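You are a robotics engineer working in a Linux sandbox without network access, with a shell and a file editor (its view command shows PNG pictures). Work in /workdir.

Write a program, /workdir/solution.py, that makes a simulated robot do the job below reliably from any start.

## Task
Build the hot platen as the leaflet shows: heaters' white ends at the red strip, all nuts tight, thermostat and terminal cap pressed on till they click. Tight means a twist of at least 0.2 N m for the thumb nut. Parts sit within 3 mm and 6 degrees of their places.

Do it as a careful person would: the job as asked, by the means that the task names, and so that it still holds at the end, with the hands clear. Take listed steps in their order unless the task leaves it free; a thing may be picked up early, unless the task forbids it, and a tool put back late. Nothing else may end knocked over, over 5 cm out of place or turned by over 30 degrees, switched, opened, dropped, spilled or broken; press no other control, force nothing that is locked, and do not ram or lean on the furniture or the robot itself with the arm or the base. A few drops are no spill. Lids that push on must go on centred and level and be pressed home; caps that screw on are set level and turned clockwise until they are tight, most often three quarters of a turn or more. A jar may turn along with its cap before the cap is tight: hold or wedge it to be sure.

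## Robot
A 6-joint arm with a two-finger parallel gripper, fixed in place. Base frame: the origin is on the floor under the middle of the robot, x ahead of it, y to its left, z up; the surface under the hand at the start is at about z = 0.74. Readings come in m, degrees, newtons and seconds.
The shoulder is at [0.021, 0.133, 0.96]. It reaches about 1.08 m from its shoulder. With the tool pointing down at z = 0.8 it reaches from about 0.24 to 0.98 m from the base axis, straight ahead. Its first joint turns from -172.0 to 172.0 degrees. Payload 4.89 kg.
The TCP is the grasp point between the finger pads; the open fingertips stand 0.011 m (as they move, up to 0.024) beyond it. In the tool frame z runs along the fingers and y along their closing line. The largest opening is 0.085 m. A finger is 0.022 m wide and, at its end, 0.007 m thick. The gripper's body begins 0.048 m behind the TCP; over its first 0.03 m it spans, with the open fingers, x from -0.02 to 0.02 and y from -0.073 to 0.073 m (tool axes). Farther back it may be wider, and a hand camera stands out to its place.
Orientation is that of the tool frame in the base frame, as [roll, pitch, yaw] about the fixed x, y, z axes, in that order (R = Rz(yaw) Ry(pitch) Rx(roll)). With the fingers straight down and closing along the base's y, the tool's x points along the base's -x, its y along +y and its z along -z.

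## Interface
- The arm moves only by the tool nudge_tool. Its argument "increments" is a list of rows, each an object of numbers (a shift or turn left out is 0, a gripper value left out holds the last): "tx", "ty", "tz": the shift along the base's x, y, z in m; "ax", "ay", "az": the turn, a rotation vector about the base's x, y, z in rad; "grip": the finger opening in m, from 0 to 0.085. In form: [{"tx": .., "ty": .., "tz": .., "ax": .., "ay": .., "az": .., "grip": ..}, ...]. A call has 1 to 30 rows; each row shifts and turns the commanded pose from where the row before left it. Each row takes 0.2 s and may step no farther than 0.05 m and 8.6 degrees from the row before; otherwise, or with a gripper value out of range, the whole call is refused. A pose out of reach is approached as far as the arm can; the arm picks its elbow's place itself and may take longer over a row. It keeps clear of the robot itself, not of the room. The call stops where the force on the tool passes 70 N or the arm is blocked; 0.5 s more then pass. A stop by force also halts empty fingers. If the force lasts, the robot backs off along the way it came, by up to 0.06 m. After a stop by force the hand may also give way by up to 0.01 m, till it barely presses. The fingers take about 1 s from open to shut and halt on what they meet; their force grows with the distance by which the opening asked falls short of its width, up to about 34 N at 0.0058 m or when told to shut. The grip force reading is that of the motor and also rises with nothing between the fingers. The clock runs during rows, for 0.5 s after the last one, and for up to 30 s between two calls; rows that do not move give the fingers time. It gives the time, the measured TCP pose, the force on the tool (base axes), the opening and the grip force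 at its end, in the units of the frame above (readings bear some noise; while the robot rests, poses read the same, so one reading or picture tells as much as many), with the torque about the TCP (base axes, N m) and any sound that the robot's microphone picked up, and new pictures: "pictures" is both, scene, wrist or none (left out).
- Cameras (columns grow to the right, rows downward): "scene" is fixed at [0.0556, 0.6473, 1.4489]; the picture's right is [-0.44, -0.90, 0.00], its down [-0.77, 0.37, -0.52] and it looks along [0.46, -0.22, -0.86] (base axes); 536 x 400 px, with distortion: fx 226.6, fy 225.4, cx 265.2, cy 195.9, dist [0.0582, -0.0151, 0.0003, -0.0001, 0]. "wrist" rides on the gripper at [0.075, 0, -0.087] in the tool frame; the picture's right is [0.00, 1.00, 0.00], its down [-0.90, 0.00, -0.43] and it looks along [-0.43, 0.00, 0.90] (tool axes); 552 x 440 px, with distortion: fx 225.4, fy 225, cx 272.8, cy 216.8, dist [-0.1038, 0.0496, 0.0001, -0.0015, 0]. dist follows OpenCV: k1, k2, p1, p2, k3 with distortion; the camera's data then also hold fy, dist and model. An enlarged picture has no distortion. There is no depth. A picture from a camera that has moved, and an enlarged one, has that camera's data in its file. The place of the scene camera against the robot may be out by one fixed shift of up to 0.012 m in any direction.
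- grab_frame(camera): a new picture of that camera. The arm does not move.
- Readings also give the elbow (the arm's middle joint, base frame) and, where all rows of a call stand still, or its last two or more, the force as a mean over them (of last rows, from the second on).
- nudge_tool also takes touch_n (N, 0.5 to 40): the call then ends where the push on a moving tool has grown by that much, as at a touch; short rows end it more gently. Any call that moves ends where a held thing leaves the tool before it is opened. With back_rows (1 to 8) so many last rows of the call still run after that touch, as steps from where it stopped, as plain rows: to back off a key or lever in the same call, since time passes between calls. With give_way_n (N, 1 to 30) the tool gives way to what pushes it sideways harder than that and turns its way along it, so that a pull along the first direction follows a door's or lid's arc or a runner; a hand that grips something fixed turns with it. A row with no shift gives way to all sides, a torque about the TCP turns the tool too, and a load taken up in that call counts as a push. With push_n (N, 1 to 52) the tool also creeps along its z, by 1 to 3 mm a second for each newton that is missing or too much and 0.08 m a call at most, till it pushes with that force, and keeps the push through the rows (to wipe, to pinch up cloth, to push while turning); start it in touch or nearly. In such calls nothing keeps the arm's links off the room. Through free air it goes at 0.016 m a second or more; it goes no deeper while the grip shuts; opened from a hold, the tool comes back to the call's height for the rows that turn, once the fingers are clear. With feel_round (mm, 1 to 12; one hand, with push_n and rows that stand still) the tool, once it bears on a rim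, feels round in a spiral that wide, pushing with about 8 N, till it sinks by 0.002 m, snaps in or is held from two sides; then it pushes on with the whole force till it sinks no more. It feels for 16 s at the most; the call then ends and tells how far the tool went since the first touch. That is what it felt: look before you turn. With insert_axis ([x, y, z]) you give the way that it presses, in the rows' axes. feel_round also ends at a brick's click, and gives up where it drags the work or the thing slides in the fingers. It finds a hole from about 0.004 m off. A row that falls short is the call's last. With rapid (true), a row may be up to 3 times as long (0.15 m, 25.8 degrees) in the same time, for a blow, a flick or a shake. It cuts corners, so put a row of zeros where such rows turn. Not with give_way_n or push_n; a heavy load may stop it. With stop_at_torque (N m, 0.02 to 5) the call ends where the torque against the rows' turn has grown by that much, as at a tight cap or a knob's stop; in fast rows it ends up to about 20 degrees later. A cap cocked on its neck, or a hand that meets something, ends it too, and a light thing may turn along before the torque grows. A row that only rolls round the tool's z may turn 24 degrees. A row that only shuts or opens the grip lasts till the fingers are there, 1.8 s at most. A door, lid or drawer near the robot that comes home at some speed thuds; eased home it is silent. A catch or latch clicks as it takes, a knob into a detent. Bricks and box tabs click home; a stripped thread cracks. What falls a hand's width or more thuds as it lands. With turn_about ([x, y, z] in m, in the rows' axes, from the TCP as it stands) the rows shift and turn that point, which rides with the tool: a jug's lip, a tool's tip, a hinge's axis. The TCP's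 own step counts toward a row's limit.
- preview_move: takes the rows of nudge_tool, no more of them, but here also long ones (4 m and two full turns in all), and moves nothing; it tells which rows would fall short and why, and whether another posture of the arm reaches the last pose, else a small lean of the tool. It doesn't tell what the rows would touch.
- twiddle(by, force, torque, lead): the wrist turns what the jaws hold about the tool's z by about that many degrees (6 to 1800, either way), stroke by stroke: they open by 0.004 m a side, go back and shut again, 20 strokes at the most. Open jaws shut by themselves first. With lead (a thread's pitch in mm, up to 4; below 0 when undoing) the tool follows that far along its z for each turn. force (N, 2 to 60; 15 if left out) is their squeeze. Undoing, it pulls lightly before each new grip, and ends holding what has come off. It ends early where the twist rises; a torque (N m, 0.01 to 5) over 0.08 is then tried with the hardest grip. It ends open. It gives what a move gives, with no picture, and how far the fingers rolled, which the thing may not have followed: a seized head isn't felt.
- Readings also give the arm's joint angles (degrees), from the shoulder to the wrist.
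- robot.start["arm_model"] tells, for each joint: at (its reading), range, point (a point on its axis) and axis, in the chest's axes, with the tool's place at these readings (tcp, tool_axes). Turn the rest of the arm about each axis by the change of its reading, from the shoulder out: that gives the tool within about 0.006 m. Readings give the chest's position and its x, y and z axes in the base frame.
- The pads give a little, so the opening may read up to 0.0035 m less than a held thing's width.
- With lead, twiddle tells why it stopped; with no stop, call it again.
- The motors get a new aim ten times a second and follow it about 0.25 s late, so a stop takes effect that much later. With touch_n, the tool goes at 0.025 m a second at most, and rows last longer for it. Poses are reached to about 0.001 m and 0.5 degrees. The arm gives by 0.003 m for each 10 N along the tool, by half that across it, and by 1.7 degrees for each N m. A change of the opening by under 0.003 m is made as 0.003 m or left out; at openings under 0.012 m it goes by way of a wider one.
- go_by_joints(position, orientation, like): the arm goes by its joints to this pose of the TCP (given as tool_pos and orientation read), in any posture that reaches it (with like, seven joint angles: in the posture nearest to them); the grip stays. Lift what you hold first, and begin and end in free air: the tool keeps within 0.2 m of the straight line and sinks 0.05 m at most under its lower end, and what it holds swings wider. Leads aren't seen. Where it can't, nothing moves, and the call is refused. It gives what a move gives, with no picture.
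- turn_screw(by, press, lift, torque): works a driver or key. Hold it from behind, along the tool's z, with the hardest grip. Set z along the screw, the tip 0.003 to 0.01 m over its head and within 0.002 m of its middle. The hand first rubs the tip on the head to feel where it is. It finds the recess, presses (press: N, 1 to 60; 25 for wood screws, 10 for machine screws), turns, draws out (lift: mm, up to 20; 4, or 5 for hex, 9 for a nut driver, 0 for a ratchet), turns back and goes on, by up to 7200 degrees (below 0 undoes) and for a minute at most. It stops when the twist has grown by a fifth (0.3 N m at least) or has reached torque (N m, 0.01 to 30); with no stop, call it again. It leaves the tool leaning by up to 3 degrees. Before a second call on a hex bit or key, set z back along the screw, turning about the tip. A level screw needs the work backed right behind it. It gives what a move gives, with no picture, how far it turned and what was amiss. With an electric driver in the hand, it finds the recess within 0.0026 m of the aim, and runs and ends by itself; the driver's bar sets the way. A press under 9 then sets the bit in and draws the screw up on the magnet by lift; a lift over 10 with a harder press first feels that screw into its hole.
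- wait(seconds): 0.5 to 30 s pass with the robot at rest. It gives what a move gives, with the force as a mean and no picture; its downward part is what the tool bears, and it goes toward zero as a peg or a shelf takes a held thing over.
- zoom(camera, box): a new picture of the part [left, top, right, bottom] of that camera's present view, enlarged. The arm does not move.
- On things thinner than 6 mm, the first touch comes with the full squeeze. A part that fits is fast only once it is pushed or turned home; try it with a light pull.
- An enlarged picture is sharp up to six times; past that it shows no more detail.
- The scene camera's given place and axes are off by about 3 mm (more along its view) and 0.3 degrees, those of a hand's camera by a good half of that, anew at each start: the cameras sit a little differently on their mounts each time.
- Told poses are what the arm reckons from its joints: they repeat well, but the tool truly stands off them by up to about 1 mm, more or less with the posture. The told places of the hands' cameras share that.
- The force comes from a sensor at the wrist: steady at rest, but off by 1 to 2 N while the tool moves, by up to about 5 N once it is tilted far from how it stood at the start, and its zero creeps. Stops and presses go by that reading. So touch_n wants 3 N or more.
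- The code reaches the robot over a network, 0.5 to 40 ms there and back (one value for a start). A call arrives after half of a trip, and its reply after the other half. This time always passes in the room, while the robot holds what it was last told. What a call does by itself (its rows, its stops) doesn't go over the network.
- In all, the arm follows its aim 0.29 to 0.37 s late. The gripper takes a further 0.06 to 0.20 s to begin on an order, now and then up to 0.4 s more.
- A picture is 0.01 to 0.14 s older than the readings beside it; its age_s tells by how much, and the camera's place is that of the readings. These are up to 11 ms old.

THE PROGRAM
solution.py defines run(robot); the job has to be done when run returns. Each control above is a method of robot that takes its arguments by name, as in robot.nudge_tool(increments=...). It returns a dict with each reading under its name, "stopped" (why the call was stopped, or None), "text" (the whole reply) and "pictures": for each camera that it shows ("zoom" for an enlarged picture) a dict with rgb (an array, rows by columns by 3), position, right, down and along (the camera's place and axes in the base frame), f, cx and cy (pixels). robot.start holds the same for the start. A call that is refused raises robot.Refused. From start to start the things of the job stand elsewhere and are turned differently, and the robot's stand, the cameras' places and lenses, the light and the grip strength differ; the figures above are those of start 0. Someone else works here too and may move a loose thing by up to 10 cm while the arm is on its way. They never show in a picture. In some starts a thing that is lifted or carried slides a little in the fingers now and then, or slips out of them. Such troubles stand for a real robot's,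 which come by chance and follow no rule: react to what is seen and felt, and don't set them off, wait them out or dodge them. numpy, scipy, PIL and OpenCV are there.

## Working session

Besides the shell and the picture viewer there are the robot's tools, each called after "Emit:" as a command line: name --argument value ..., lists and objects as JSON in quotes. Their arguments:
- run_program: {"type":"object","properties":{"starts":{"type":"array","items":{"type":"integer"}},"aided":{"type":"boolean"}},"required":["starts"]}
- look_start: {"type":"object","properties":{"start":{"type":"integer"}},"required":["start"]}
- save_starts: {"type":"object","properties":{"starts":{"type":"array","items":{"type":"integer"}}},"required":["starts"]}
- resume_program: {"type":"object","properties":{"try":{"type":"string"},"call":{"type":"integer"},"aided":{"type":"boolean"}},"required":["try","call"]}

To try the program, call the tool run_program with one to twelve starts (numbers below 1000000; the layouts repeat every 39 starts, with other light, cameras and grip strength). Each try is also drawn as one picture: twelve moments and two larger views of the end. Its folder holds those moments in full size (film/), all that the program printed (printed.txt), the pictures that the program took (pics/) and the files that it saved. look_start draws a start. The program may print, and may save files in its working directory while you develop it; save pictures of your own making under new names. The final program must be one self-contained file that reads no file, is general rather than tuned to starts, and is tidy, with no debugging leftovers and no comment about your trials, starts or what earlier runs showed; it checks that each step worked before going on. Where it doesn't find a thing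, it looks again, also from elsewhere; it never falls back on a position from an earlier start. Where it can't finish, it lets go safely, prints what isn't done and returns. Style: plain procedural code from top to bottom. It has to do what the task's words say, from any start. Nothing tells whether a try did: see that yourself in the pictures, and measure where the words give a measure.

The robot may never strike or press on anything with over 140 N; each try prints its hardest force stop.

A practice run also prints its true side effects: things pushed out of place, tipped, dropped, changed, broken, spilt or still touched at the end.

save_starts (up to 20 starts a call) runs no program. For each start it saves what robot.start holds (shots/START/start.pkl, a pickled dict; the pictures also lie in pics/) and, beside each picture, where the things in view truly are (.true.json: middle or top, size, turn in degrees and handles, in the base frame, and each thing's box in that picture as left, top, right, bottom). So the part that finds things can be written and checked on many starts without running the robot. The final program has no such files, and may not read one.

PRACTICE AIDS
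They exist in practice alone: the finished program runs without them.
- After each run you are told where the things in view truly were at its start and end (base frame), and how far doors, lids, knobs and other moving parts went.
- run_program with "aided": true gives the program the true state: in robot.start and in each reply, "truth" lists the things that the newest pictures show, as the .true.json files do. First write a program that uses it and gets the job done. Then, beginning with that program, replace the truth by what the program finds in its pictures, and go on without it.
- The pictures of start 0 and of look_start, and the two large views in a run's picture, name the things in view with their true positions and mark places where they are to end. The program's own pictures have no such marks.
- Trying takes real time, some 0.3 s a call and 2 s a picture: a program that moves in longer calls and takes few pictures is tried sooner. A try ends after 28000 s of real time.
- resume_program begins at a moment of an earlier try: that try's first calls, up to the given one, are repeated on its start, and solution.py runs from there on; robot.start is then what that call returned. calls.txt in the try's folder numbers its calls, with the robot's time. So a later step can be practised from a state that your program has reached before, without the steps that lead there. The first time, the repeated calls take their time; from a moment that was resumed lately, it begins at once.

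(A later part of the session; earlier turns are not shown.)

```bash
cd /workdir && cat src/c_*.py src/d_*.py src/e_*.py
```

```text
# ---------------------------------------------------------------- pictures and model fits

def camera_pose(view):
    return view["told"] @ twist(STATE["mount_error"])


def project(view, points, camera=None):
    local = carry(inverse(camera_pose(view) if camera is None else camera), points)
    return view["centre"] + view["f"] * local[..., :2] / np.maximum(local[..., 2:], 0.005)


def on_level(view, pixels, height):
    """Where the rays through these pixels meet the level plane at that height."""
    camera = camera_pose(view)
    flat = (np.asarray(pixels, float) - view["centre"]) / view["f"]
    rays = np.concatenate([flat, np.ones(flat.shape[:-1] + (1,))], -1) @ camera[:3, :3].T
    return camera[:3, 3] + rays * (height - camera[2, 3]) / np.minimum(rays[..., 2:], -0.05)


def pixels_per_metre(view, point):
    return view["f"] / max(carry(inverse(camera_pose(view)), point)[2], 0.02)


def sample(image, pixels):
    grid = np.asarray(pixels, np.float32).reshape(len(pixels), -1, 2)
    values = cv2.remap(image, grid, None, cv2.INTER_LINEAR, borderMode=cv2.BORDER_REPLICATE)
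    return values.reshape(np.shape(pixels)[:-1] + image.shape[2:])


def in_sight(view, pixels, heights=TABLE):
    """Which pixels lie in the picture and show what is at these heights, with nothing known in front of it."""
    height, width = view["roof"].shape
    u, v = np.round(pixels[..., 0]).astype(int), np.round(pixels[..., 1]).astype(int)
    inside = (u >= 1) & (u < width - 1) & (v >= 1) & (v < height - 1)
    return inside & (view["roof"][np.clip(v, 0, height - 1), np.clip(u, 0, width - 1)] < heights)


def hide_behind(view, solids):
    """The view with all that lies lower than these convex solids hidden where they show."""
    roof = view["roof"].copy()
    for solid in sorted(solids, key=lambda points: points[:, 2].max()):
        hull = cv2.convexHull(np.int32(project(view, solid) + 0.5))
        cv2.fillConvexPoly(roof, hull, solid[:, 2].max() - MM)
        cv2.polylines(roof, [hull], True, solid[:, 2].max() - MM, 3)
    return dict(view, roof=np.maximum(roof, view["roof"]))


def outline(view, place, points):
    """Evenly spread model points on the outline of a convex shape, with the outward normals in the picture."""
    flat = project(view, carry(place, points))
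    order = cv2.convexHull(flat.astype(np.float32), returnPoints=False)[:, 0]
    order = np.append(order, order[0])
    steps = np.diff(flat[order], axis=0)
    lengths = np.maximum(np.linalg.norm(steps, axis=1), 1e-6)
    run = np.append(0, np.cumsum(lengths))
    count = int(np.clip(run[-1] / 3, 24, 120))
    at = (np.arange(count) + 0.5) * run[-1] / count
    side = np.searchsorted(run, at) - 1
    share = ((at - run[side]) / lengths[side])[:, None]
    found = points[order[side]] * (1 - share) + points[order[side + 1]] * share
    normals = steps[side][:, ::-1] * [1, -1] / lengths[side, None]
    return found, normals


def log_colours(image):
    """Logs of red/green, blue/green and green."""
    logs = np.log(image + 8)
    return np.stack([logs[..., 0] - logs[..., 1], logs[..., 2] - logs[..., 1], logs[..., 1]], -1)


def edge_strength(profiles, colour):
    """How much each step along these outward profiles looks like leaving a shape of that colour."""
    def slope(values):
        return ndimage.gaussian_filter1d(values, 1.2, axis=1, order=1, mode="nearest")

    if colour is None:
        return np.linalg.norm(slope(profiles), axis=2)
    if len(colour) == 3:
        return -slope(profiles) @ np.array(colour, float)
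    unlike = np.linalg.norm(log_colours(profiles)[..., :2] - STATE["table_tint"] - colour, axis=2)
    return 60 * slope(np.minimum(unlike / np.linalg.norm(colour), 1.2)) + 0.2 * np.linalg.norm(slope(profiles), axis=2)


def find_edges(view, place, shape, reach):
    """Looks across a shape's outline, reach metres either way, for the edge that the shape should make."""
    points, normals = outline(view, place, shape["points"])
    pixels = project(view, carry(place, points))
    heights = carry(place, points)[:, 2]
    seen = in_sight(view, pixels, heights) & (points @ shape["beyond"][0] > shape["beyond"][1] * MM)
    points, normals, pixels, heights = points[seen], normals[seen], pixels[seen], heights[seen]
    if not len(points):
        return None
    scale = pixels_per_metre(view, carry(place, points.mean(0)))
    half = max(reach * scale, 2.0)
    step = max(half / 8, 0.5)
    offsets = np.arange(-np.ceil(half / step) - 3, np.ceil(half / step) + 4) * step
    across = pixels[:, None] + offsets[None, :, None] * normals[:, None]
    along = normals[:, None, ::-1] * [1, -1]
    profile = sum(sample(view["image"], across + k * along) for k in (-1, 0, 1)) / 3
    strength = edge_strength(profile, shape["colour"]) * max(3.0, 3.0 / step)
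    strength[~in_sight(view, across, heights[:, None])] = 0
    peak = (strength[:, 1:-1] >= strength[:, :-2]) & (strength[:, 1:-1] > strength[:, 2:])
    merit = np.where(peak, np.sqrt(np.maximum(strength[:, 1:-1], 0)), 0) * np.exp(-0.5 * (offsets[1:-1] / half) ** 2)
    best = np.argmax(merit, axis=1) + 1
    rows = np.arange(len(best))
    left, mid, right = strength[rows, best - 1], strength[rows, best], strength[rows, best + 1]
    fine = np.clip(0.5 * (left - right) / np.minimum(left - 2 * mid + right, -1e-6), -1, 1)
    targets = pixels + (offsets[best] + fine * step)[:, None] * normals
    weights = np.where(merit[rows, best - 1] > 0, np.clip((mid - 3) / 10, 0, 1), 0)
    return {"view": view, "points": points, "normals": normals, "targets": targets, "weights": weights, "scale": scale,
            "blur": shape["blur"] * scale}


def edge_errors(edges, place, mount_error):
    """How far each found edge lies from the model's, in pixels."""
    cameras = {id(e["view"]): e["view"]["told"] @ twist(mount_error) for e in edges}
    return np.concatenate([
        np.sum((project(e["view"], carry(place, e["points"]), cameras[id(e["view"])]) - e["targets"]) * e["normals"], 1)
        for e in edges])


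def fit(views, shapes, guess, freedom, reaches=(3, 1.5, 0.7, 0.5), calibrate=False):
    """Moves a model from a guessed pose onto the edges in the pictures.

    freedom gives the likely error of the guess in the model's axes (three shifts in mm, three turns in degrees),
    reaches the width of each round's search in mm. With calibrate, the camera's mount is fitted too.
    Returns the pose and the share of the outlines that the pictures bear out.
    """
    spread = np.maximum(np.r_[np.array(freedom[:3]) * MM, np.radians(freedom[3:])], 1e-7)
    state = np.zeros(6)
    if calibrate:
        spread = np.r_[spread, [3 * MM] * 3, np.radians([0.3] * 3)]
        state = np.r_[state, STATE["mount_error"]]
    shapes = [s for s in shapes if s["tilts"][0] <= tilt_of(guess) < s["tilts"][1]]
    score = 0.0
    for reach in reaches:
        place = guess @ twist(state)
        edges = [find_edges(view, place, shape, reach * MM) for view in views for shape in shapes]
        edges = [e for e in edges if e]
        if not edges:
            return guess, 0.0
        counts = [len(e["weights"]) for e in edges]
        weights = np.concatenate([e["weights"] for e in edges])
        scales = np.repeat([e["scale"] for e in edges], counts)
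        blurs = np.repeat(np.diag([e["blur"] for e in edges]), counts, axis=0)
        slack = np.maximum(0.35 * reach * MM * scales, 0.6)

        def errors_at(x):
            return edge_errors(edges, guess @ twist(x), x[6:] if calibrate else STATE["mount_error"])

        errors = errors_at(state)
        slopes = np.stack([(errors_at(state + 1e-5 * axis) - errors) / 1e-5 for axis in np.eye(len(state))], 1)
        slopes = np.hstack([slopes, blurs])
        unknowns, priors = np.r_[state, np.zeros(len(edges))], np.r_[spread, np.ones(len(edges))] ** -2
        for _ in range(4):
            trust = weights / (1 + (errors / slack) ** 2) ** 2 / (2 * slack) ** 2
            normal = slopes.T @ (slopes * trust[:, None]) + np.diag(priors)
            unknowns = unknowns - np.linalg.solve(normal, slopes.T @ (trust * errors) + unknowns * priors)
            state = unknowns[:len(spread)]
            errors = errors_at(state) + blurs @ unknowns[len(spread):]
        if calibrate:
            STATE["mount_error"] = state[6:].copy()
        score = np.sum(weights * (np.abs(errors) < np.maximum(0.4 * MM * scales, 0.9))) / max(len(weights), 30)
    return guess @ twist(state), score


def told_pose(picture):
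    axes = np.stack([picture["right"], picture["down"], picture["along"]], 1)
    return pose(picture["position"], Rotation.from_matrix(axes).as_matrix())


def make_view(picture):
    return {"told": told_pose(picture), "f": picture["f"], "centre": np.array([picture["cx"], picture["cy"]]),
            "image": picture["rgb"].astype(np.float32), "roof": np.zeros(picture["rgb"].shape[:2], np.float32)}


def make_wrist_view(picture, opening):
    """A view that also holds the tool's pose and knows where the hand is in the way."""
    view = make_view(picture)
    view["tool"] = view["told"] @ inverse(STATE["mount"])
    for piece in hand_pieces(opening):
        cv2.fillConvexPoly(view["roof"], cv2.convexHull(np.int32(project(view, carry(view["tool"], piece)))), np.inf)
    return view
# ---------------------------------------------------------------- spotting parts

CELL = 0.002


def bluest_colour(view):
    colours = log_colours(cv2.blur(view["image"], (5, 5)))[view["roof"] == 0]
    blue = colours[:, 1] - colours[:, 0]
    return np.median(colours[(blue > np.percentile(blue, 75)) & (colours[:, 2] > np.log(60))], axis=0)


def top_view(view, point, half=0.2, level=0.008):
    """The picture laid on a plane that high over the table round a point, in colours against the table's."""
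    steps = np.arange(-half, half, CELL)
    spots = np.stack(np.meshgrid(point[0] + steps, point[1] + steps, [TABLE + level]), -1)[:, :, 0]
    pixels = project(view, spots)
    smooth = cv2.GaussianBlur(view["image"], (0, 0), 0.4 * CELL * pixels_per_metre(view, point))
    colours = log_colours(sample(smooth, pixels))
    tint = colours[..., :2] - STATE["table_tint"]
    seen = in_sight(view, pixels)
    bare = seen & (np.linalg.norm(tint, axis=2) < 0.09)
    shade = colours[..., 2] - np.median(colours[..., 2][bare if bare.sum() > 200 else ...])
    return {"view": view, "middle": point, "spots": spots, "tint": tint, "shade": shade, "seen": seen,
            "bare": bare & (shade > -0.6)}


def likeness(tints, tint, tolerance):
    return np.clip(2.5 - 2 * np.linalg.norm(tints - tint, axis=-1) / tolerance, 0, 1)


def stencil(half_length, half_width, angle, gap, band):
    """An even weight over the cells that lie between gap and gap + band outside a patch (mm, degrees)."""
    size = int((half_length + half_width / 3 + gap + band) * MM / CELL) + 1
    x, y = np.meshgrid(*[np.arange(-size, size + 1) * CELL / MM] * 2)
    along, across = np.abs(np.tensordot(spin("z", -angle)[:2, :2], [x, y], 1))
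    outside = np.maximum(along - half_length, across - half_width)
    if half_length == half_width:
        outside = np.hypot(x, y) - half_width
    cells = ((outside > gap) & (outside <= gap + band)).astype(np.float32)
    return cells / cells.sum()


def patches(top, kind):
    """Places in a top view whose colour and size are a part's, the best first: (strength, spot, heading)."""
    tint, tolerance, _, size = PATCHES[kind]
    matching = (likeness(top["tint"], tint, tolerance) * top["seen"]).astype(np.float32)
    if kind == "cap":
        matching *= np.clip(-4 * top["shade"] - 1.6, 0, 1)
    angles = [0] if size[0] == size[1] else np.arange(0, 180, 4)
    answers = []
    for angle in angles:
        inside = cv2.filter2D(matching, -1, stencil(*size, angle, -20, 20), borderType=cv2.BORDER_CONSTANT)
        around = cv2.filter2D(matching, -1, stencil(*size, angle, 5, 7), borderType=cv2.BORDER_CONSTANT)
        answers.append(inside - 1.5 * around)
    best, turns = np.max(answers, axis=0), np.argmax(answers, axis=0)
    found = []
    while best.max() > 0.3 and len(found) < 6:
        cell = np.unravel_index(np.argmax(best), best.shape)
        spot, angle = top["spots"][cell], angles[turns[cell]]
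        local = np.abs((top["spots"] - spot) @ spin("z", angle)) / MM
        near = (local[..., 0] < size[0] + 6) & (local[..., 1] < size[1] + 6)
        if len(angles) == 1:
            spot = np.average(top["spots"][near], axis=0, weights=matching[near])
        found.append((best[cell], spot, angle))
        best[near] = 0
    if kind == "thermostat":
        # Upside down it shows nothing but its steel foot, and looks like a spacer.
        found += [(strength / 3, spot, angle) for strength, spot, angle in patches(top, "spacer")]
    return found


def bare_share(top, spot, kind):
    """How much of a spot's surroundings is bare table; next to none round a drawing on the leaflet."""
    distance = np.linalg.norm(top["spots"] - spot, axis=2)
    inner, outer = (0.02, 0.04) if kind in ROUND else (0.04, 0.13)
    around = (distance > inner) & (distance < outer) & top["seen"]
    return np.sum(top["bare"] & around) / max(around.sum(), 1)


def cover_heading(view, knob):
    """The heading of the cover's x, told by its brass terminal and the yellow sign opposite."""
    smooth = cv2.blur(view["image"], (3, 3))
    support = 0
    for tint, radii, depth in ((BRASS, (49, 55, 61), -6), (YELLOW, (-42, -50, -58), -16)):
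        pixels = project(view, np.stack([ring(radius, depth) for radius in radii]) + knob)
        tints = log_colours(sample(smooth, pixels))[..., :2] - STATE["table_tint"]
        support += np.sum(likeness(tints, tint, 0.22) * in_sight(view, pixels), axis=0)
    return heading(ring(1, 0)[np.argmax(ndimage.gaussian_filter1d(support, 1, mode="wrap"))]) - 90


def covered_by(top, kind, place):
    """The cells of a top view in which a part shows."""
    cells = np.zeros(top["seen"].shape, np.uint8)
    corner = top["spots"][0, 0]
    shadow = on_level(top["view"], project(top["view"], carry(place, points_of(kind))), corner[2])
    cv2.fillConvexPoly(cells, cv2.convexHull(np.int32((shadow - corner)[:, :2] / CELL + 0.5)), 1)
    return top["seen"] & ndimage.binary_dilation(cells, iterations=2)


def lowest(kind, place):
    return carry(place, points_of(kind))[:, 2].min() - TABLE


def white_end(views, place):
    """How much brighter a heater is at the end that should be white than anywhere along the rest of it."""
    lengths = np.arange(-60, 62, 3)
    spots = np.stack([cuboid((x,), range(-4, 5, 2), (2,)) for x in lengths])
    steps = []
    for view in views:
        pixels = project(view, carry(place, spots))
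        levels = log_colours(sample(view["image"], pixels))[..., 2].mean(1)
        white, steel = (levels[in_sight(view, pixels).all(1) & part] for part in (lengths > 50, lengths < 43))
        if len(white) > 1 and len(steel) > 8:
            steps.append(np.median(white) - np.percentile(steel, 90))
    return np.clip(np.mean(steps or [0.25]), -0.3, 0.45)


def marks_score(views, kind, place):
    """About zero if a part is that way round, and about -0.3 if the marks on its ends do not show."""
    if kind == "heater":
        return white_end(views, place) - 0.3
    if kind not in MARKS:
        return 0
    tilt = tilt_of(place)
    spots, tint, tolerance, share = next(marks for (low, high), marks in MARKS[kind].items() if low <= tilt < high)
    shown = [(view, project(view, carry(place, spots))) for view in views]
    colours = np.vstack([sample(view["image"], pixels)[in_sight(view, pixels)] for view, pixels in shown])
    if not len(colours):
        return -0.1
    tints = log_colours(colours)[:, :2] - STATE["table_tint"]
    uneven = 1 - np.mean(likeness(tints, np.median(tints, axis=0), 0.25)) if tilt < STANDING[1] else 0
    return np.clip(0.3 * (np.mean(likeness(tints, tint, tolerance)) / share - 1) - uneven, -0.3, 0)


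def identify(views, kind, middle, angle):
    """Tries the ways in which a part can rest with its patch at middle. Returns the best pose and its score."""
    if kind == "cover":
        angle = cover_heading(views[0], middle)
    turns = [spin("z", angle)]
    if kind in ("base", "heater"):
        turns += [spin("z", angle + more) for more in (180, -2.5, 2.5, 177.5, 182.5)]
    elif kind in LONG:
        turns.append(spin("xz", [90, angle]))
    elif kind in ROUND:
        turns += [spin("yz", [90, lie]) for lie in range(0, 180 if kind == "spacer" else 360, 20)]
        turns += [spin("x", 180)] * (kind != "spacer")

    def attempt(guess):
        lying = kind in ROUND and abs(guess[2, 2]) < 0.5
        freedom = (4, 4, 4, 15 if lying else 1, 6 if lying or kind == "heater" else 1, 0 if kind in ROUND else 4)
        reaches = {"cover": (12, 8, 5), "base": (9, 6), "block": (6,), "bar": (5,)}.get(kind, ()) + (4, 2.5, 1.5, 0.7)
        place, score = fit(views, SHAPES[kind], guess, freedom, reaches)
        sunk = len(views) > 1 and lowest(kind, place) < -4 * MM
        return place, 0.0 if sunk else score + marks_score(views, kind, place)

    def merit(result):
        return result[1] - 0.1 * (tilt_of(result[0]) > STANDING[1])

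    results = []
    for turn in turns:
        results.append(attempt(pose(middle - turn @ patch_middle(kind), turn)))
        if len(results) == 1 + (kind in ("base", "heater")) and max(map(merit, results)) > 0.8:
            return max(results, key=merit)
    results += [attempt(place) for place, _ in sorted(results, key=merit)[-3:]]
    return max(results, key=merit)
```

```bash
cd /workdir && cat src/f_*.py src/g_*.py
```

```text
# ---------------------------------------------------------------- the arm and the hand's camera

def take_in(reply):
    """Keeps the readings of a reply and hands it on."""
    STATE["tool"] = pose(reply["tool_pos"], spin("xyz", reply["orientation"]))
    STATE["opening"], STATE["lift"] = reply["gripper_width"], reply["force"][2]
    STATE["clicked"] |= any(sound in str(reply.get("heard")) for sound in ("snap", "click"))
    return reply


def call(name, **arguments):
    """Runs a control that ends where it likes. Returns why it stopped."""
    reply = take_in(getattr(STATE["robot"], name)(**arguments))
    STATE["aim"] = STATE["tool"]
    return reply["stopped"] or ""


def radius_of(point):
    return np.linalg.norm((point - STATE["shoulder"])[:2])


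def bearing_of(point):
    return heading(point - STATE["shoulder"])


def wrist_for(position, down):
    """For a TCP and its z: the way from the first wrist joint to the second, that joint's height, the spare reach."""
    wrist = position - 0.242 * down - STATE["shoulder"]
    plane = spin("z", heading(wrist) - np.degrees(np.arcsin(min(0.1333 / np.linalg.norm(wrist[:2]), 1))))
    outward = unit(np.cross(down, plane[:, 1]))
    first = wrist - 0.0997 * outward
    return outward, first[2] + STATE["shoulder"][2], 0.817 - np.linalg.norm((first @ plane)[[0, 2]])


def last_joint(tool):
    outward = wrist_for(tool[:3, 3], tool[:3, 2])[0]
    return np.degrees(np.arctan2(np.cross(tool[:3, 0], outward) @ tool[:3, 2], -outward @ tool[:3, 0]))


def with_last_joint(position, down, degrees):
    outward = wrist_for(position, down)[0]
    x = np.sin(np.radians(degrees)) * np.cross(outward, down) - np.cos(np.radians(degrees)) * outward
    return pose(position, np.stack([x, np.cross(down, x), down], 1))


def within_reach(tool):
    _, height, spare = wrist_for(tool[:3, 3], tool[:3, 2])
    return spare > 0.009 and height > TABLE + 0.11 and abs(last_joint(tool)) < 166


def drawn_in(tool):
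    """The pose itself, or drawn towards the robot till the arm reaches it."""
    while wrist_for(tool[:3, 3], tool[:3, 2])[2] < 0.004 and radius_of(tool[:3, 3]) > 0.5:
        tool = shifted(tool, -0.003 * towards(bearing_of(tool[:3, 3])))
    return tool


def route(start, end):
    """The goals that lead to end without winding the last joint past its stop."""
    first, last = last_joint(start), last_joint(end)
    count = int(abs(last - first) // 60) + 1
    between = [(start * (1 - share) + end * share, first + (last - first) * share)
               for share in np.arange(1, count) / count]
    return [drawn_in(with_last_joint(mix[:3, 3], unit(mix[:3, 2]), joint)) for mix, joint in between] + [end]


def difference(start, end):
    """The shift and the turn, in the base's axes, that lead from one pose to another."""
    return np.r_[end[:3, 3] - start[:3, 3], Rotation.from_matrix(end[:3, :3] @ start[:3, :3].T).as_rotvec()]


def alike(a, b, distance, degrees):
    change = np.abs(difference(a, b))
    return change[:3].max() < distance and np.degrees(change[3:].max()) < degrees


def changed(tool, change):
    return pose(tool[:3, 3] + change[:3], twist(change)[:3, :3] @ tool[:3, :3])


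def rows_between(start, end, step):
    change = difference(start, end)
    count = int(max(np.linalg.norm(change[:3]) / step, np.degrees(np.linalg.norm(change[3:])) / 8.4)) + 1
    return [dict(zip(("tx", "ty", "tz", "ax", "ay", "az"), map(float, change / count))) for _ in range(count)]


def move(*goals, step=0.045, grip=None, **options):
    """Goes through the goals in straight lines. Returns why it stopped early, or an empty text."""
    rows, start = [], STATE["aim"]
    for goal in goals:
        for end in route(start, goal):
            rows += rows_between(start, end, step)
            start = end
    if grip is not None:
        rows[min(3, len(rows) - 1)]["grip"] = float(grip)
    rows += [{}] * (0 if options else 2)
    for first in range(0, len(rows), 30):
        stopped = call("nudge_tool", increments=rows[first:first + 30], **options)
        if stopped:
            return stopped
    miss = difference(goals[-1], STATE["tool"])
    if np.linalg.norm(miss[:3]) > 4 * MM:
        return "fell short"
    STATE["aim"] = changed(goals[-1], 0.3 * miss)
    return ""


def rise(height, **options):
    return move(drawn_in(shifted(STATE["aim"], height * UP)), step=0.02, **options)


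def travel(goal, grip=None):
    """Goes to a goal by a height at which the hand and what it holds clear the platen, and warily down from there."""
    ends = STATE["aim"], goal
    hanging = np.vstack([STATE["load"], cuboid((-11, 11), (-50, 50), (25,))])
    height = TABLE + (0.092 if free_seats("cover") else 0.108) - min(np.min(hanging @ end[2, :3]) for end in ends)
    goals = [drawn_in(shifted(end, max(height - end[2, 3], 0) * UP)) for end in ends]
    if goal[2, 3] > height - 0.008:
        return move(*goals, drawn_in(goal), grip=grip)
    return move(*goals, grip=grip) or move(drawn_in(goal), step=0.005, touch_n=12) or move(drawn_in(goal))


def settle(goal, points):
    """Corrects the arm's small misses till these points of the tool stand where the goal wants them."""
    for _ in range(4):
        if np.abs(carry(goal, points) - carry(STATE["tool"], points))[:, :2].max() < 0.3 * MM:
            return
        aim = changed(STATE["aim"], 0.6 * difference(STATE["tool"], goal))
        if move(shifted(aim, 0.003 * UP), aim):
            return


def push(newtons, **options):
    """Pushes straight down with that force, and eases off again."""
    resting = STATE["lift"]
    call("nudge_tool", increments=[{}] * (3 if newtons < 10 else 6), push_n=newtons, insert_axis=[0, 0, -1], **options)
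    for _ in range(4):
        if STATE["lift"] - resting < 2.5:
            return
        call("nudge_tool", increments=[{"tz": 0.4 * MM * (STATE["lift"] - resting)}])


def set_grip(opening):
    take_in(STATE["robot"].nudge_tool(increments=[{"grip": float(opening)}]))


def tool_turn(yaw, lean=0):
    """Fingers down with the camera looking towards yaw; lean tips the fingers that way."""
    return spin("yz", [-lean, yaw]) @ np.diag([-1.0, 1.0, -1.0])


def lens_pixels(points):
    """Where points show in the wrist camera's whole picture."""
    lens = STATE["lens"]
    local = carry(inverse(STATE["tool"] @ STATE["mount"] @ twist(STATE["mount_error"])), points)
    flat = np.clip(local[:, :2] / np.maximum(local[:, 2:], 0.005), -1.5, 1.5)
    squared = np.sum(flat ** 2, 1, keepdims=True)
    bent = flat * (1 + lens["dist"][0] * squared + lens["dist"][1] * squared ** 2)
    return bent * lens["f"] + [lens["cx"], lens["cy"]]


def look(points, margin):
    """A picture by the wrist camera, enlarged to these points and a margin round them."""
    size = np.array(STATE["lens"]["rgb"].shape[1::-1], float)
    corners = (np.reshape(points, (-1, 1, 3)) + cuboid(*[(-1, 1)] * 3) / MM * margin).reshape(-1, 3)
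    pixels = np.clip(lens_pixels(corners), 0, size)
    span = size * np.clip(np.max(np.ptp(pixels, axis=0) / size), 1 / 6, 1)
    low = np.clip((pixels.min(0) + pixels.max(0) - span) / 2, 0, size - span)
    reply = STATE["robot"].zoom(camera="wrist", box=[int(round(edge)) for edge in (*low, *(low + span))])
    view = make_wrist_view(reply["pictures"]["zoom"], STATE["opening"])
    STATE["tool"] = view["tool"]
    return view


# ---------------------------------------------------------------- looking for the base and the parts

def table_bearings(picture):
    """The bearings between which the fixed camera sees the blue table within reach."""
    view = make_view(picture)
    colours = log_colours(cv2.GaussianBlur(view["image"], (0, 0), 1.5))
    spots = on_level(view, np.stack(np.meshgrid(*map(np.arange, colours.shape[1::-1])), -1), TABLE) - STATE["shoulder"]
    radius = np.hypot(spots[..., 0], spots[..., 1])
    blue = colours[..., 1] - colours[..., 0]
    table = ndimage.binary_opening((radius > 0.5) & (radius < 1.1) & (blue > np.median(blue) + 0.15))
    if not table.any():
        return bearing_of(STATE["tool"][:3, 3]) + np.array([-50, 50])
    labels = ndimage.label(table)[0]
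    sizes = np.bincount(labels.ravel(), table.ravel())
    tint = np.median(colours[labels == np.argmax(sizes)], axis=0)[:2]
    table &= (sizes[labels] > 0.15 * sizes.max()) & (np.linalg.norm(colours[..., :2] - tint, axis=2) < 0.07)
    return np.percentile(heading(spots[table].T), [1, 99])


def stand_over(point, height=0.31, aside=0, across=None):
    """Puts the camera that high over a point, short of the leaflet, and aside (across that heading, if given)."""
    bearing = bearing_of(point)
    yaw = bearing + (90 if last_joint(STATE["tool"]) < 0 else -90)
    way = towards(yaw if across is None else across + 90)
    way *= -np.sign(way @ (towards(yaw) + towards(bearing)))
    eye = STATE["shoulder"] + min(radius_of(point), 0.78) * towards(bearing) + aside * way
    eye[2] = TABLE + height
    tip = np.clip(np.degrees(np.arctan2(radius_of(point) - radius_of(eye), height)) - 25, 0, 35)
    turn = spin("zyz", [-bearing, -tip, bearing]) @ tool_turn(yaw, -10)
    travel(pose(eye - turn @ STATE["mount"][:3, 3], turn), grip=None if len(STATE["load"]) else 0.085)


def overview(point):
    stand_over(point)
    return look(carry(pose(point, spin("z", bearing_of(point))), cuboid((-190, 190), (-160, 160), (0,))), 0)


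def survey(radii, spare):
    """Takes pictures of the whole table, along arcs of these radii that end spare degrees beyond its ends."""
    low, high = STATE["bearings"] + [-spare, spare]
    bearings = np.linspace(low, high, int((high - low) / 14) + 2)
    points, views = [], []
    for radius in radii:
        if abs(bearing_of(STATE["tool"][:3, 3]) - bearings[0]) > abs(high - low) / 2:
            bearings = bearings[::-1]
        for bearing in bearings:
            points.append(STATE["shoulder"] * [1, 1, 0] + radius * towards(bearing) + TABLE * UP)
            views.append(overview(points[-1]))
    STATE.setdefault("table_tint", np.median([bluest_colour(view)[:2] for view in views], axis=0))
    STATE["survey"] = [top_view(view, point, 0.26) for view, point in zip(views, points)]


def on_base(seat):
    return pose(np.array(seat[:3]) * MM, spin("z", seat[3]))


def seat_pose(seat):
    return STATE["base"] @ on_base(seat)


def free_seats(kind):
    return [seat for seat in SEATS[kind] if (kind, seat) not in STATE["placed"]]


def over_platen(points):
    local = np.abs(carry(inverse(STATE["base"]), points))
    return (local[..., 0] < 0.095) & (local[..., 1] < 0.085)


def patch_point(top, spot, kind):
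    """Follows the ray to a patch in a top view till it meets the platen or the table."""
    view = top["view"]
    pixel = project(view, spot)
    lift = max(patch_middle(kind)[2], 0.012)
    if kind != "base":
        ground = ground_round(spot)
        for height in np.arange(0.1, 0, -0.002):
            point = on_level(view, pixel, TABLE + height + (lift if kind == "cover" else 0.008))
            if heights_at(ground, point[None])[0, 0] >= height:
                return point
    return on_level(view, pixel, TABLE + lift)


def built_in(kind, top, spot):
    """Whether a patch belongs to the base or to a part that is already in its seat."""
    if kind == "base":
        return False
    own = [carry(seat_pose(seat), patch_middle(other)) for other, seat in STATE["placed"] if other == kind]
    if kind == "nut":
        own.append(carry(STATE["base"], np.array((*TERMINAL, 77)) * MM))
    if kind == "thermostat":
        own += [*carry(STATE["base"], cuboid(range(-56, 57, 8), (71,), (20,))), carry(seat_pose(SEATS[kind][0]), 0 * UP)]
    view = top["view"]
    return any(apart(on_level(view, project(view, spot), point[2]), point) < 0.01 for point in own)


def sightings(tops, kind):
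    """The loose parts of a kind in these top views, the likeliest first: (middle, heading)."""
    marks = [(*patch, top) for top in tops for patch in patches(top, kind)]
    found = []
    for _, spot, angle, top in sorted(marks, key=lambda mark: -mark[0])[:24]:
        middle = patch_point(top, spot, kind)
        if among(middle, STATE["rejected"] + [other for _, other, _ in found]) or built_in(kind, top, spot):
            continue
        if bare_share(top, spot, kind) > 0.2 or (kind != "base" and over_platen(middle)):
            score = identify([top["view"]], kind, middle, angle)[1]
            if score > 0.4:
                found.append((score, middle, angle))
    return [sighting[1:] for sighting in sorted(found, key=lambda sighting: -sighting[0])]


def crossing(rays):
    """The point nearest to some lines, each given by two points."""
    across = [np.eye(3) - np.outer(unit(b - a), unit(b - a)) for a, b in rays]
    return np.linalg.solve(sum(across), sum(m @ a for m, (a, _) in zip(across, rays)))


def laid_flat(kind, place):
    """Takes the small errors out of the measured pose of a thing that stands on the table."""
    if kind == "heater" or tilt_of(place) > 8 or abs(place[2, 3] - TABLE) > 3 * MM:
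        return place
    return pose([*place[:2, 3], TABLE], spin("z", heading(place[:3, 0])))


def inspect(kind, point):
    """Looks for a part at and round a point, and measures it from two sides. Returns its pose and the top views."""
    for last in (False, True):
        wide = top_view(overview(point), point)
        seen = sorted(sightings([wide], kind), key=lambda sighting: apart(sighting[0], point))
        if last or not seen or apart(seen[0][0], point) < 0.04:
            break
        point = seen[0][0]
    STATE["leads"] += [middle for middle, _ in seen[1:] if not among(middle, STATE["leads"])]
    for middle, angle in seen[:2]:
        stand_over(middle, 0.225, 0.08, angle if kind in LONG else None)
        ends = [middle + side * PATCHES[kind][3][0] * MM * towards(angle) for side in (-1, 1)]
        close = top_view(look(ends, {"base": 0.14, "cover": 0.11}.get(kind, 0.035)), point)
        eyes = [camera_pose(top["view"])[:3, 3] for top in (wide, close)]
        guesses = [crossing([(eyes[0], middle), (eyes[1], spot)]) for _, spot, _ in patches(close, kind)]
        guesses = sorted((g for g in guesses if np.linalg.norm(g - middle) < 0.03),
                         key=lambda g: np.linalg.norm(g - middle))
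        views = [wide["view"], close["view"]]
        place, score = max((identify(views, kind, guess, angle) for guess in guesses[:1] + [middle]),
                           key=lambda result: result[1])
        borne_out = fit(views[1:], SHAPES[kind], place, np.zeros(6), (0.7,))[1] > 0.35
        if score > 0.52 and borne_out and marks_score(views, kind, place) > -0.2:
            return laid_flat(kind, place), [wide, close]
        STATE["rejected"].append(middle)
    return None


def list_leads(kind):
    """Starts afresh with the places where the last survey shows parts of a kind."""
    STATE["rejected"] = []
    STATE["leads"] = [middle for middle, _ in sightings(STATE["survey"], kind)]


def search(kind):
    """Finds a loose part: where it was last seen, else on the platen, else by looking over the table again."""
    for radii, spare in (((0.6, 0.92), -3), ((0.48, 0.75, 1.0), 10), (None, None)):
        if kind != "base":
            STATE["leads"].append(STATE["base"][:3, 3])
        for _ in range(12):
            found = STATE["leads"] and inspect(kind, STATE["leads"].pop(0))
            if found:
                return found
        if radii:
            survey(radii, spare)
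            list_leads(kind)
    return None


def calibrate():
    """Looks at the base from four sides, and fits its pose together with the camera's mount."""
    middle = carry(STATE["base"], [0, 0, 0.03])
    views = []
    for yaw, lean in ((90, 0), (0, -20), (0, 20), (-90, 0))[::1 if last_joint(STATE["tool"]) < 0 else -1]:
        turn = tool_turn(bearing_of(middle) + yaw, lean)
        sight = turn @ STATE["mount"][:3, :3] @ spin("x", 10)[:, 2]
        travel(pose(middle - 0.25 * sight - turn @ STATE["mount"][:3, 3], turn))
        views.append(look(carry(STATE["base"], points_of("base")), 0.008))
    reaches = (7, 5, 3, 2, 1, 0.7, 0.5)
    STATE["base"], score = fit(views, SHAPES["base"], STATE["base"], (5, 5, 1.5, 0, 0, 3), reaches, calibrate=True)
    return score > 0.45


def find_base():
    for _ in range(3):
        STATE["mount_error"] = np.zeros(6)
        list_leads("base")
        found = search("base")
        if not found:
            return False
        STATE["base"] = pose([*found[0][:2, 3], TABLE], spin("z", heading(found[0][:3, 0])))
        if calibrate():
            return True
    return False


def platen_shapes():
    """The outlines by which the platen shows as it is now."""
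    marks = ("thermostat", "sensor") if free_seats("cover") else ("cover",)
    shapes = [dict(s, points=carry(on_base(seat), s["points"]))
              for kind, seat in STATE["placed"] if kind in marks for s in SHAPES[kind]]
    return shapes + SHAPES["base"] * len(free_seats("cover"))


def fit_platen(view, guess):
    """Fits the platen from a guess that may be a little or some way off. Returns its pose and the score."""
    solids = [carry(guess @ on_base(seat), points_of(kind))
              for kind, seat in STATE["placed"] if kind in ("bar", "block", "spacer", "nut")]
    view = hide_behind(view, solids + [carry(view["tool"], STATE["load"])] * (len(STATE["load"]) > 0))
    best = guess, 0.0
    for freedom, reaches in (((1, 1, 0, 0, 0, 0.5), (1.5, 1)), ((4, 4, 0, 0, 0, 2), (4, 2.5, 1.5)),
                             ((10, 10, 0, 0, 0, 6), (14, 10, 6, 4, 2, 1))):
        if best[1] < 0.75:
            result = fit([view], platen_shapes(), guess, freedom, reaches + (0.7, 0.5))
            best = max(best, result, key=lambda fitted: fitted[1])
    return best


def track_base():
    """Measures the platen afresh from where the hand is, since it slides easily. Tells whether it was there."""
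    view = look(carry(STATE["base"], np.vstack([s["points"] for s in platen_shapes()])), 0.004)
    place, score = fit_platen(view, STATE["base"])
    if score > 0.45:
        STATE["base"] = place
    return score > 0.45


def recover_base():
    """Finds the platen again wherever it has been moved, by the big part that lies on top or by its red strip."""
    big = [(kind, seat) for kind, seat in STATE["placed"] if kind in ("bar", "block", "cover")]
    kind, last = ([("base", (0, 0, 0, 0))] + big)[-1]
    before = STATE["base"]
    stand_over(before[:3, 3])
    view = look(before[:3, 3], 0.25)
    level = last[2] * MM + patch_middle(kind)[2]
    guesses = [before]
    for _, spot, angle in patches(top_view(view, before[:3, 3], 0.26, level), kind):
        place = identify([view], kind, spot, angle)[0]
        for seat, turn in product(SEATS.get(kind, [last]), (0, 180)):
            guess = place @ pose(turn=spin("z", turn)) @ inverse(on_base(seat))
            if angle_between(guess[:3, 0], before[:3, 0]) < 70:
                guesses.append(pose([*guess[:2, 3], before[2, 3]], spin("z", heading(guess[:3, 0]))))
    place, score = max((fit_platen(view, guess) for guess in guesses), key=lambda result: result[1])
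    if score > 0.45:
        STATE["base"] = place
    return score > 0.45
```

```bash
cd /workdir && cat src/h_*.py
```

```text
# ---------------------------------------------------------------- choosing where and how to grip and to let go

def clutter(tops, kind, place):
    """Heights for all but the part itself that these top views show: flat things, small things, and big ones."""
    wide = tops[0]
    taken = wide["seen"] & ~over_platen(wide["spots"])
    for top in tops:
        taken &= ~(top["bare"] | covered_by(top, kind, place))
    taken = ndimage.binary_opening(taken, np.ones((2, 2)))
    depth = ndimage.distance_transform_edt(taken | ~wide["seen"]) * CELL
    big = (depth > 0.07) & taken
    flat = np.max([likeness(wide["tint"], tint, 0.2) for tint in (WOOD, COPPER, PALE_GREEN)], axis=0) > 0.5
    heights = np.where(flat, 0.011, 0.02) * taken
    if big.any():
        heights = np.maximum(heights, 2 * depth * taken * (ndimage.distance_transform_edt(~big) * CELL < 0.08))
    return heights


def ground_round(point, loose=None):
    """Height maps round a point, a cell to the mm: the platen, loose things, and both with a margin."""
    corner = point[:2] - 0.2
    firm = np.zeros((400, 400), np.float32)
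    solids = [carry(STATE["base"], solid) for solid in BASE_SOLIDS]
    solids += [carry(seat_pose(seat), s["points"] * (1, 0.5 if kind == "heater" else 1, 1))
               for kind, seat in STATE["placed"] for s in SHAPES[kind]]
    for solid in sorted(solids, key=lambda points: points[:, 2].max()):
        cells = cv2.convexHull(np.int32((solid[:, :2] - corner) / MM + 0.5))
        cv2.fillConvexPoly(firm, cells, solid[:, 2].max() - TABLE)
    loose = np.zeros_like(firm) if loose is None else cv2.resize(np.float32(loose), (400, 400), interpolation=0)
    near = cv2.dilate(np.maximum(firm, loose), cv2.getStructuringElement(cv2.MORPH_ELLIPSE, (11, 11)))
    return {"corner": corner, "layers": np.pad(np.stack([firm, loose, near], -1), ((1, 1), (1, 1), (0, 0)))}


def heights_at(ground, points):
    cells = np.clip(np.int32((points[:, :2] - ground["corner"]) / MM + 1.5), 0, 401)
    return ground["layers"][cells[:, 1], cells[:, 0]]


def hand_points(opening):
    """Points all over the hand, its camera and the wrist, in the tool frame."""
    pieces = hand_pieces(opening) + [cuboid((45, 98), (-30, 30), (-120, -80)), cuboid((-36, 36), (-36, 36), (-280, -85))]
    shares = np.arange(4)[:, None] / 6
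    points = [(piece[:, None, None] * shares + piece[None, :, None] * (1 - shares)).reshape(-1, 3) for piece in pieces]
    return np.unique(np.round(np.vstack(points), 4), axis=0)


def crowding(tool, hand, ground):
    """What it costs to have the hand there: endless if it meets the table or the platen."""
    points = carry(tool, hand)
    depths = heights_at(ground, points) - (points[:, 2:] - TABLE)
    if depths[:, 0].max() > MM:
        return np.inf
    return np.sum(np.clip(depths[:, 1:] / 0.004, 0, 1) * [1, 0.05])


def lean_of(tool):
    return angle_between(tool[:3, 2], -UP)


def grasps(kind, place):
    """The tool poses that grip a part where it lies, each with a cost for leaning, being off its middle or shallow."""
    if kind in LONG or LYING[0] < tilt_of(place) < LYING[1]:
        yaws = heading(place[:3, 0 if kind in LONG else 2]) + np.array([0, 180])
    else:
        yaws = range(0, 360, 15)
    rolls = (0, -4, 4, -8, 8) if kind in LONG else (0,)
    offsets = (8, 16, 24, 32, 42, 52, 58) if kind in LONG else (2, 4, 6)
    reach = finger_reach(width_of(kind))
    tips = cuboid((-11, 11), np.array([-1, 1]) * (GRIPS[kind][0] / 2 + 11), (5,))
    band = carry(place, cuboid((0,), (0,), GRIPS[kind][1] + np.arange(-4, 5)))
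    floor = TABLE + 0.0017 + max(lowest(kind, place), 0) * (kind in ROUND)
    found = []
    for yaw, lean, roll in product(yaws, (0, -5, 5, -10, 10, -20, 20, -30, 30, -45, 45, -55, -62), rolls):
        turn = tool_turn(yaw, lean) @ spin("x", roll)
        for offset in (0, *offsets, *np.negative(offsets)):
            points = band + offset * MM * towards(yaw)
            spot = np.r_[points[4, :2], max(points[4, 2], floor - np.min(tips @ turn[2]))]
            tool = pose(spot - turn[:, 2] * (reach - 0.005), turn)
            pinched = carry(inverse(tool), points if kind in LONG else band)
            missed = np.sum((np.abs(pinched[:, 0]) > 0.0105) | (pinched[:, 2] > reach))
            if missed < 6 or kind in LONG:
                found.append((0.08 * abs(lean) + 0.6 * abs(roll) + 6 * abs(offset) / offsets[-1] + 1.5 * missed, tool))
    return sorted(found, key=lambda grasp: grasp[0])


def as_gripped(kind, held):
    """A part's pose in the tool frame once the pads have centred it and turned it square to them."""
    position = held[:3, 3] * [1, 0, 1]
    if kind == "cover":
        return pose(position, held[:3, :3])
    axis = unit(held[:3, 0 if kind in LONG else 2] * [1, 0, 1])
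    side = np.array([0, -np.sign(axis[0]) or 1, 0])
    if kind in LONG:
        return pose(position, np.stack([axis, side, np.cross(axis, side)], 1))
    return pose(position, np.stack([np.cross(side, axis), side, axis], 1))


def plan_release(kind, held, start, targets, ground, limit=np.inf):
    """The best of the tool poses that put a held part at one of the targets: (cost, target's number, pose)."""
    count = 24 if kind in ROUND else 2 if kind in ("bar", "block") else 1
    turns = spin("z", np.arange(count)[:, None] * 360 / count)
    best = limit, None, None
    for number, target in enumerate(targets):
        leans = np.degrees(np.arccos(np.clip(-(turns @ held[2, :3]) @ target[2, :3], -1, 1)))
        costs = 0.5 * number + 0.35 * tilt_of(target) + 0.1 * leans
        for choice in np.flatnonzero((leans < 65) & (costs < best[0])):
            tool = target @ pose(turn=turns[choice]) @ inverse(held)
            if costs[choice] < best[0] and within_reach(tool):
                cost = costs[choice] + abs(last_joint(tool)) / 150 + abs(last_joint(tool) - last_joint(start)) / 200
                cost += 15 * apart(carry(tool, STATE["mount"][:3, 3]), np.mean(targets, axis=0)[:3, 3])
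                if cost < best[0]:
                    best = min(best, (cost + crowding(tool, STATE["hands"][kind], ground), number, tool),
                               key=lambda plan: plan[0])
    return best


def plan_grasp(kind, place, ground, targets, target_ground):
    """The best way to bring a part to one of the targets: (cost, pose to grip at, target's number, pose to let go)."""
    best = np.inf, None, None, None
    for cost, tool in grasps(kind, place):
        if cost >= best[0]:
            break
        cost += 20 * sum(alike(tool, other, 0.006, 23) for other in STATE["failed"])
        if cost < best[0] and within_reach(tool):
            cost += abs(last_joint(tool)) / 100 + crowding(tool, STATE["hands"][kind], ground)
            if cost < best[0]:
                held = as_gripped(kind, inverse(tool) @ place)
                more, number, goal = plan_release(kind, held, tool, targets, target_ground, best[0] - cost)
                if goal is not None:
                    best = cost + more, tool, number, goal
    return best


def aligned(kind, held, target, tool):
    """The tool pose that puts a held part at a target, with the part turned about as it is at the given one."""
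    turn = heading((inverse(target) @ tool @ held)[:3, 0])
    return target @ pose(turn=spin("z", turn if kind in ROUND else 180 * round(turn / 180))) @ inverse(held)


def resting_places(kind, place):
    """Looks for bare table near a part, well within reach. Returns poses just over it, and the ground there."""
    point = place[:3, 3]
    stand_over(point)
    view = look(point, 0.5)
    top = top_view(view, point, 0.36)
    angle = heading(place[:3, 0]) if kind == "cover" else bearing_of(point) + 90
    size = (90, 80) if kind == "cover" else (30, 30) if kind in ROUND else PATCHES[kind][3]
    free = top["bare"] | ndimage.binary_dilation(covered_by(top, kind, place), iterations=2)
    taken = cv2.filter2D(np.float32(~free), -1, stencil(*size, angle, -99, 99 + 25), borderType=cv2.BORDER_REPLICATE)
    radius = np.linalg.norm((top["spots"] - STATE["shoulder"])[..., :2], axis=2)
    cost = 20 * taken + np.linalg.norm(top["spots"] - point, axis=2) + 20 * np.maximum(radius - 0.87, 0)
    spot = top["spots"][np.unravel_index(np.argmin(cost), cost.shape)]
    tilts = (90,) if kind == "sensor" else (0, 90, 180) if kind in ROUND else (0,)
    turns = [spin("yz", [tilt, angle + more]) for tilt in tilts for more in (0, 180)]
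    places = [pose(spot - turn @ patch_middle(kind), turn) for turn in turns]
    places = [shifted(rest, (2 * MM - lowest(kind, rest)) * UP) for rest in places]
    return places, ground_round(spot, clutter([top_view(view, spot)], kind, place))


def plan_way(kind, place, ground, targets):
    """Plans a grasp for the seats, or for resting places if the part is toppled or hard to seat as it lies."""
    plan = np.inf, None, None, None
    if kind == "sensor" or tilt_of(place) < STANDING[1]:
        plan = plan_grasp(kind, place, ground, targets, ground_round(STATE["base"][:3, 3]))
    if plan[0] < 14:
        return plan, []
    rests, rest_ground = resting_places(kind, place)
    detour = plan_grasp(kind, place, ground, rests, rest_ground)
    return (detour, rests) if detour[0] + 8 < plan[0] else (plan, [])


def plan_shove(kind, place, ground, way, length, height):
    """The best stroke of the shut fingers that moves a part along a level way: (cost, first pose, last pose)."""
    middle = carry(place, patch_middle(kind))
    extent = (carry(place, points_of(kind)) - middle) @ way
    ahead = middle + np.outer(extent.max() + np.linspace(0, length, 8), way)
    ahead[:, 2] = TABLE + lowest(kind, place) + 2 * MM
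    hand, best = hand_points(0), (np.inf, None, None)
    for swing, lean, side in product((0, -8, 8, -16, 16, 90, -90, 180), (0, -20, -45, -55), (0, -3, 3, -6, 6)):
        turn = tool_turn(heading(way) + swing, lean)
        tips = cuboid((-11, 11), (-7, 7), (24,)) @ turn.T
        spot = middle + (extent.min() - 0.012 - np.max(tips @ way)) * way + side * MM * np.cross(UP, way)
        spot[2] = TABLE + height - tips[:, 2].min()
        stroke = [pose(spot + share * (length + 0.012) * way, turn) for share in np.linspace(0, 1, 5)]
        cost = 0.08 * abs(lean) + 0.5 * abs(side) + 3 * min(crowding(np.eye(4), ahead, ground), 10)
        if cost < best[0] and within_reach(stroke[0]) and within_reach(stroke[-1]):
            cost += abs(last_joint(stroke[0])) / 100 + sum(crowding(tool, hand, ground) for tool in stroke)
            best = min(best, (cost, stroke[0], stroke[-1]), key=lambda plan: plan[0])
    return best
```

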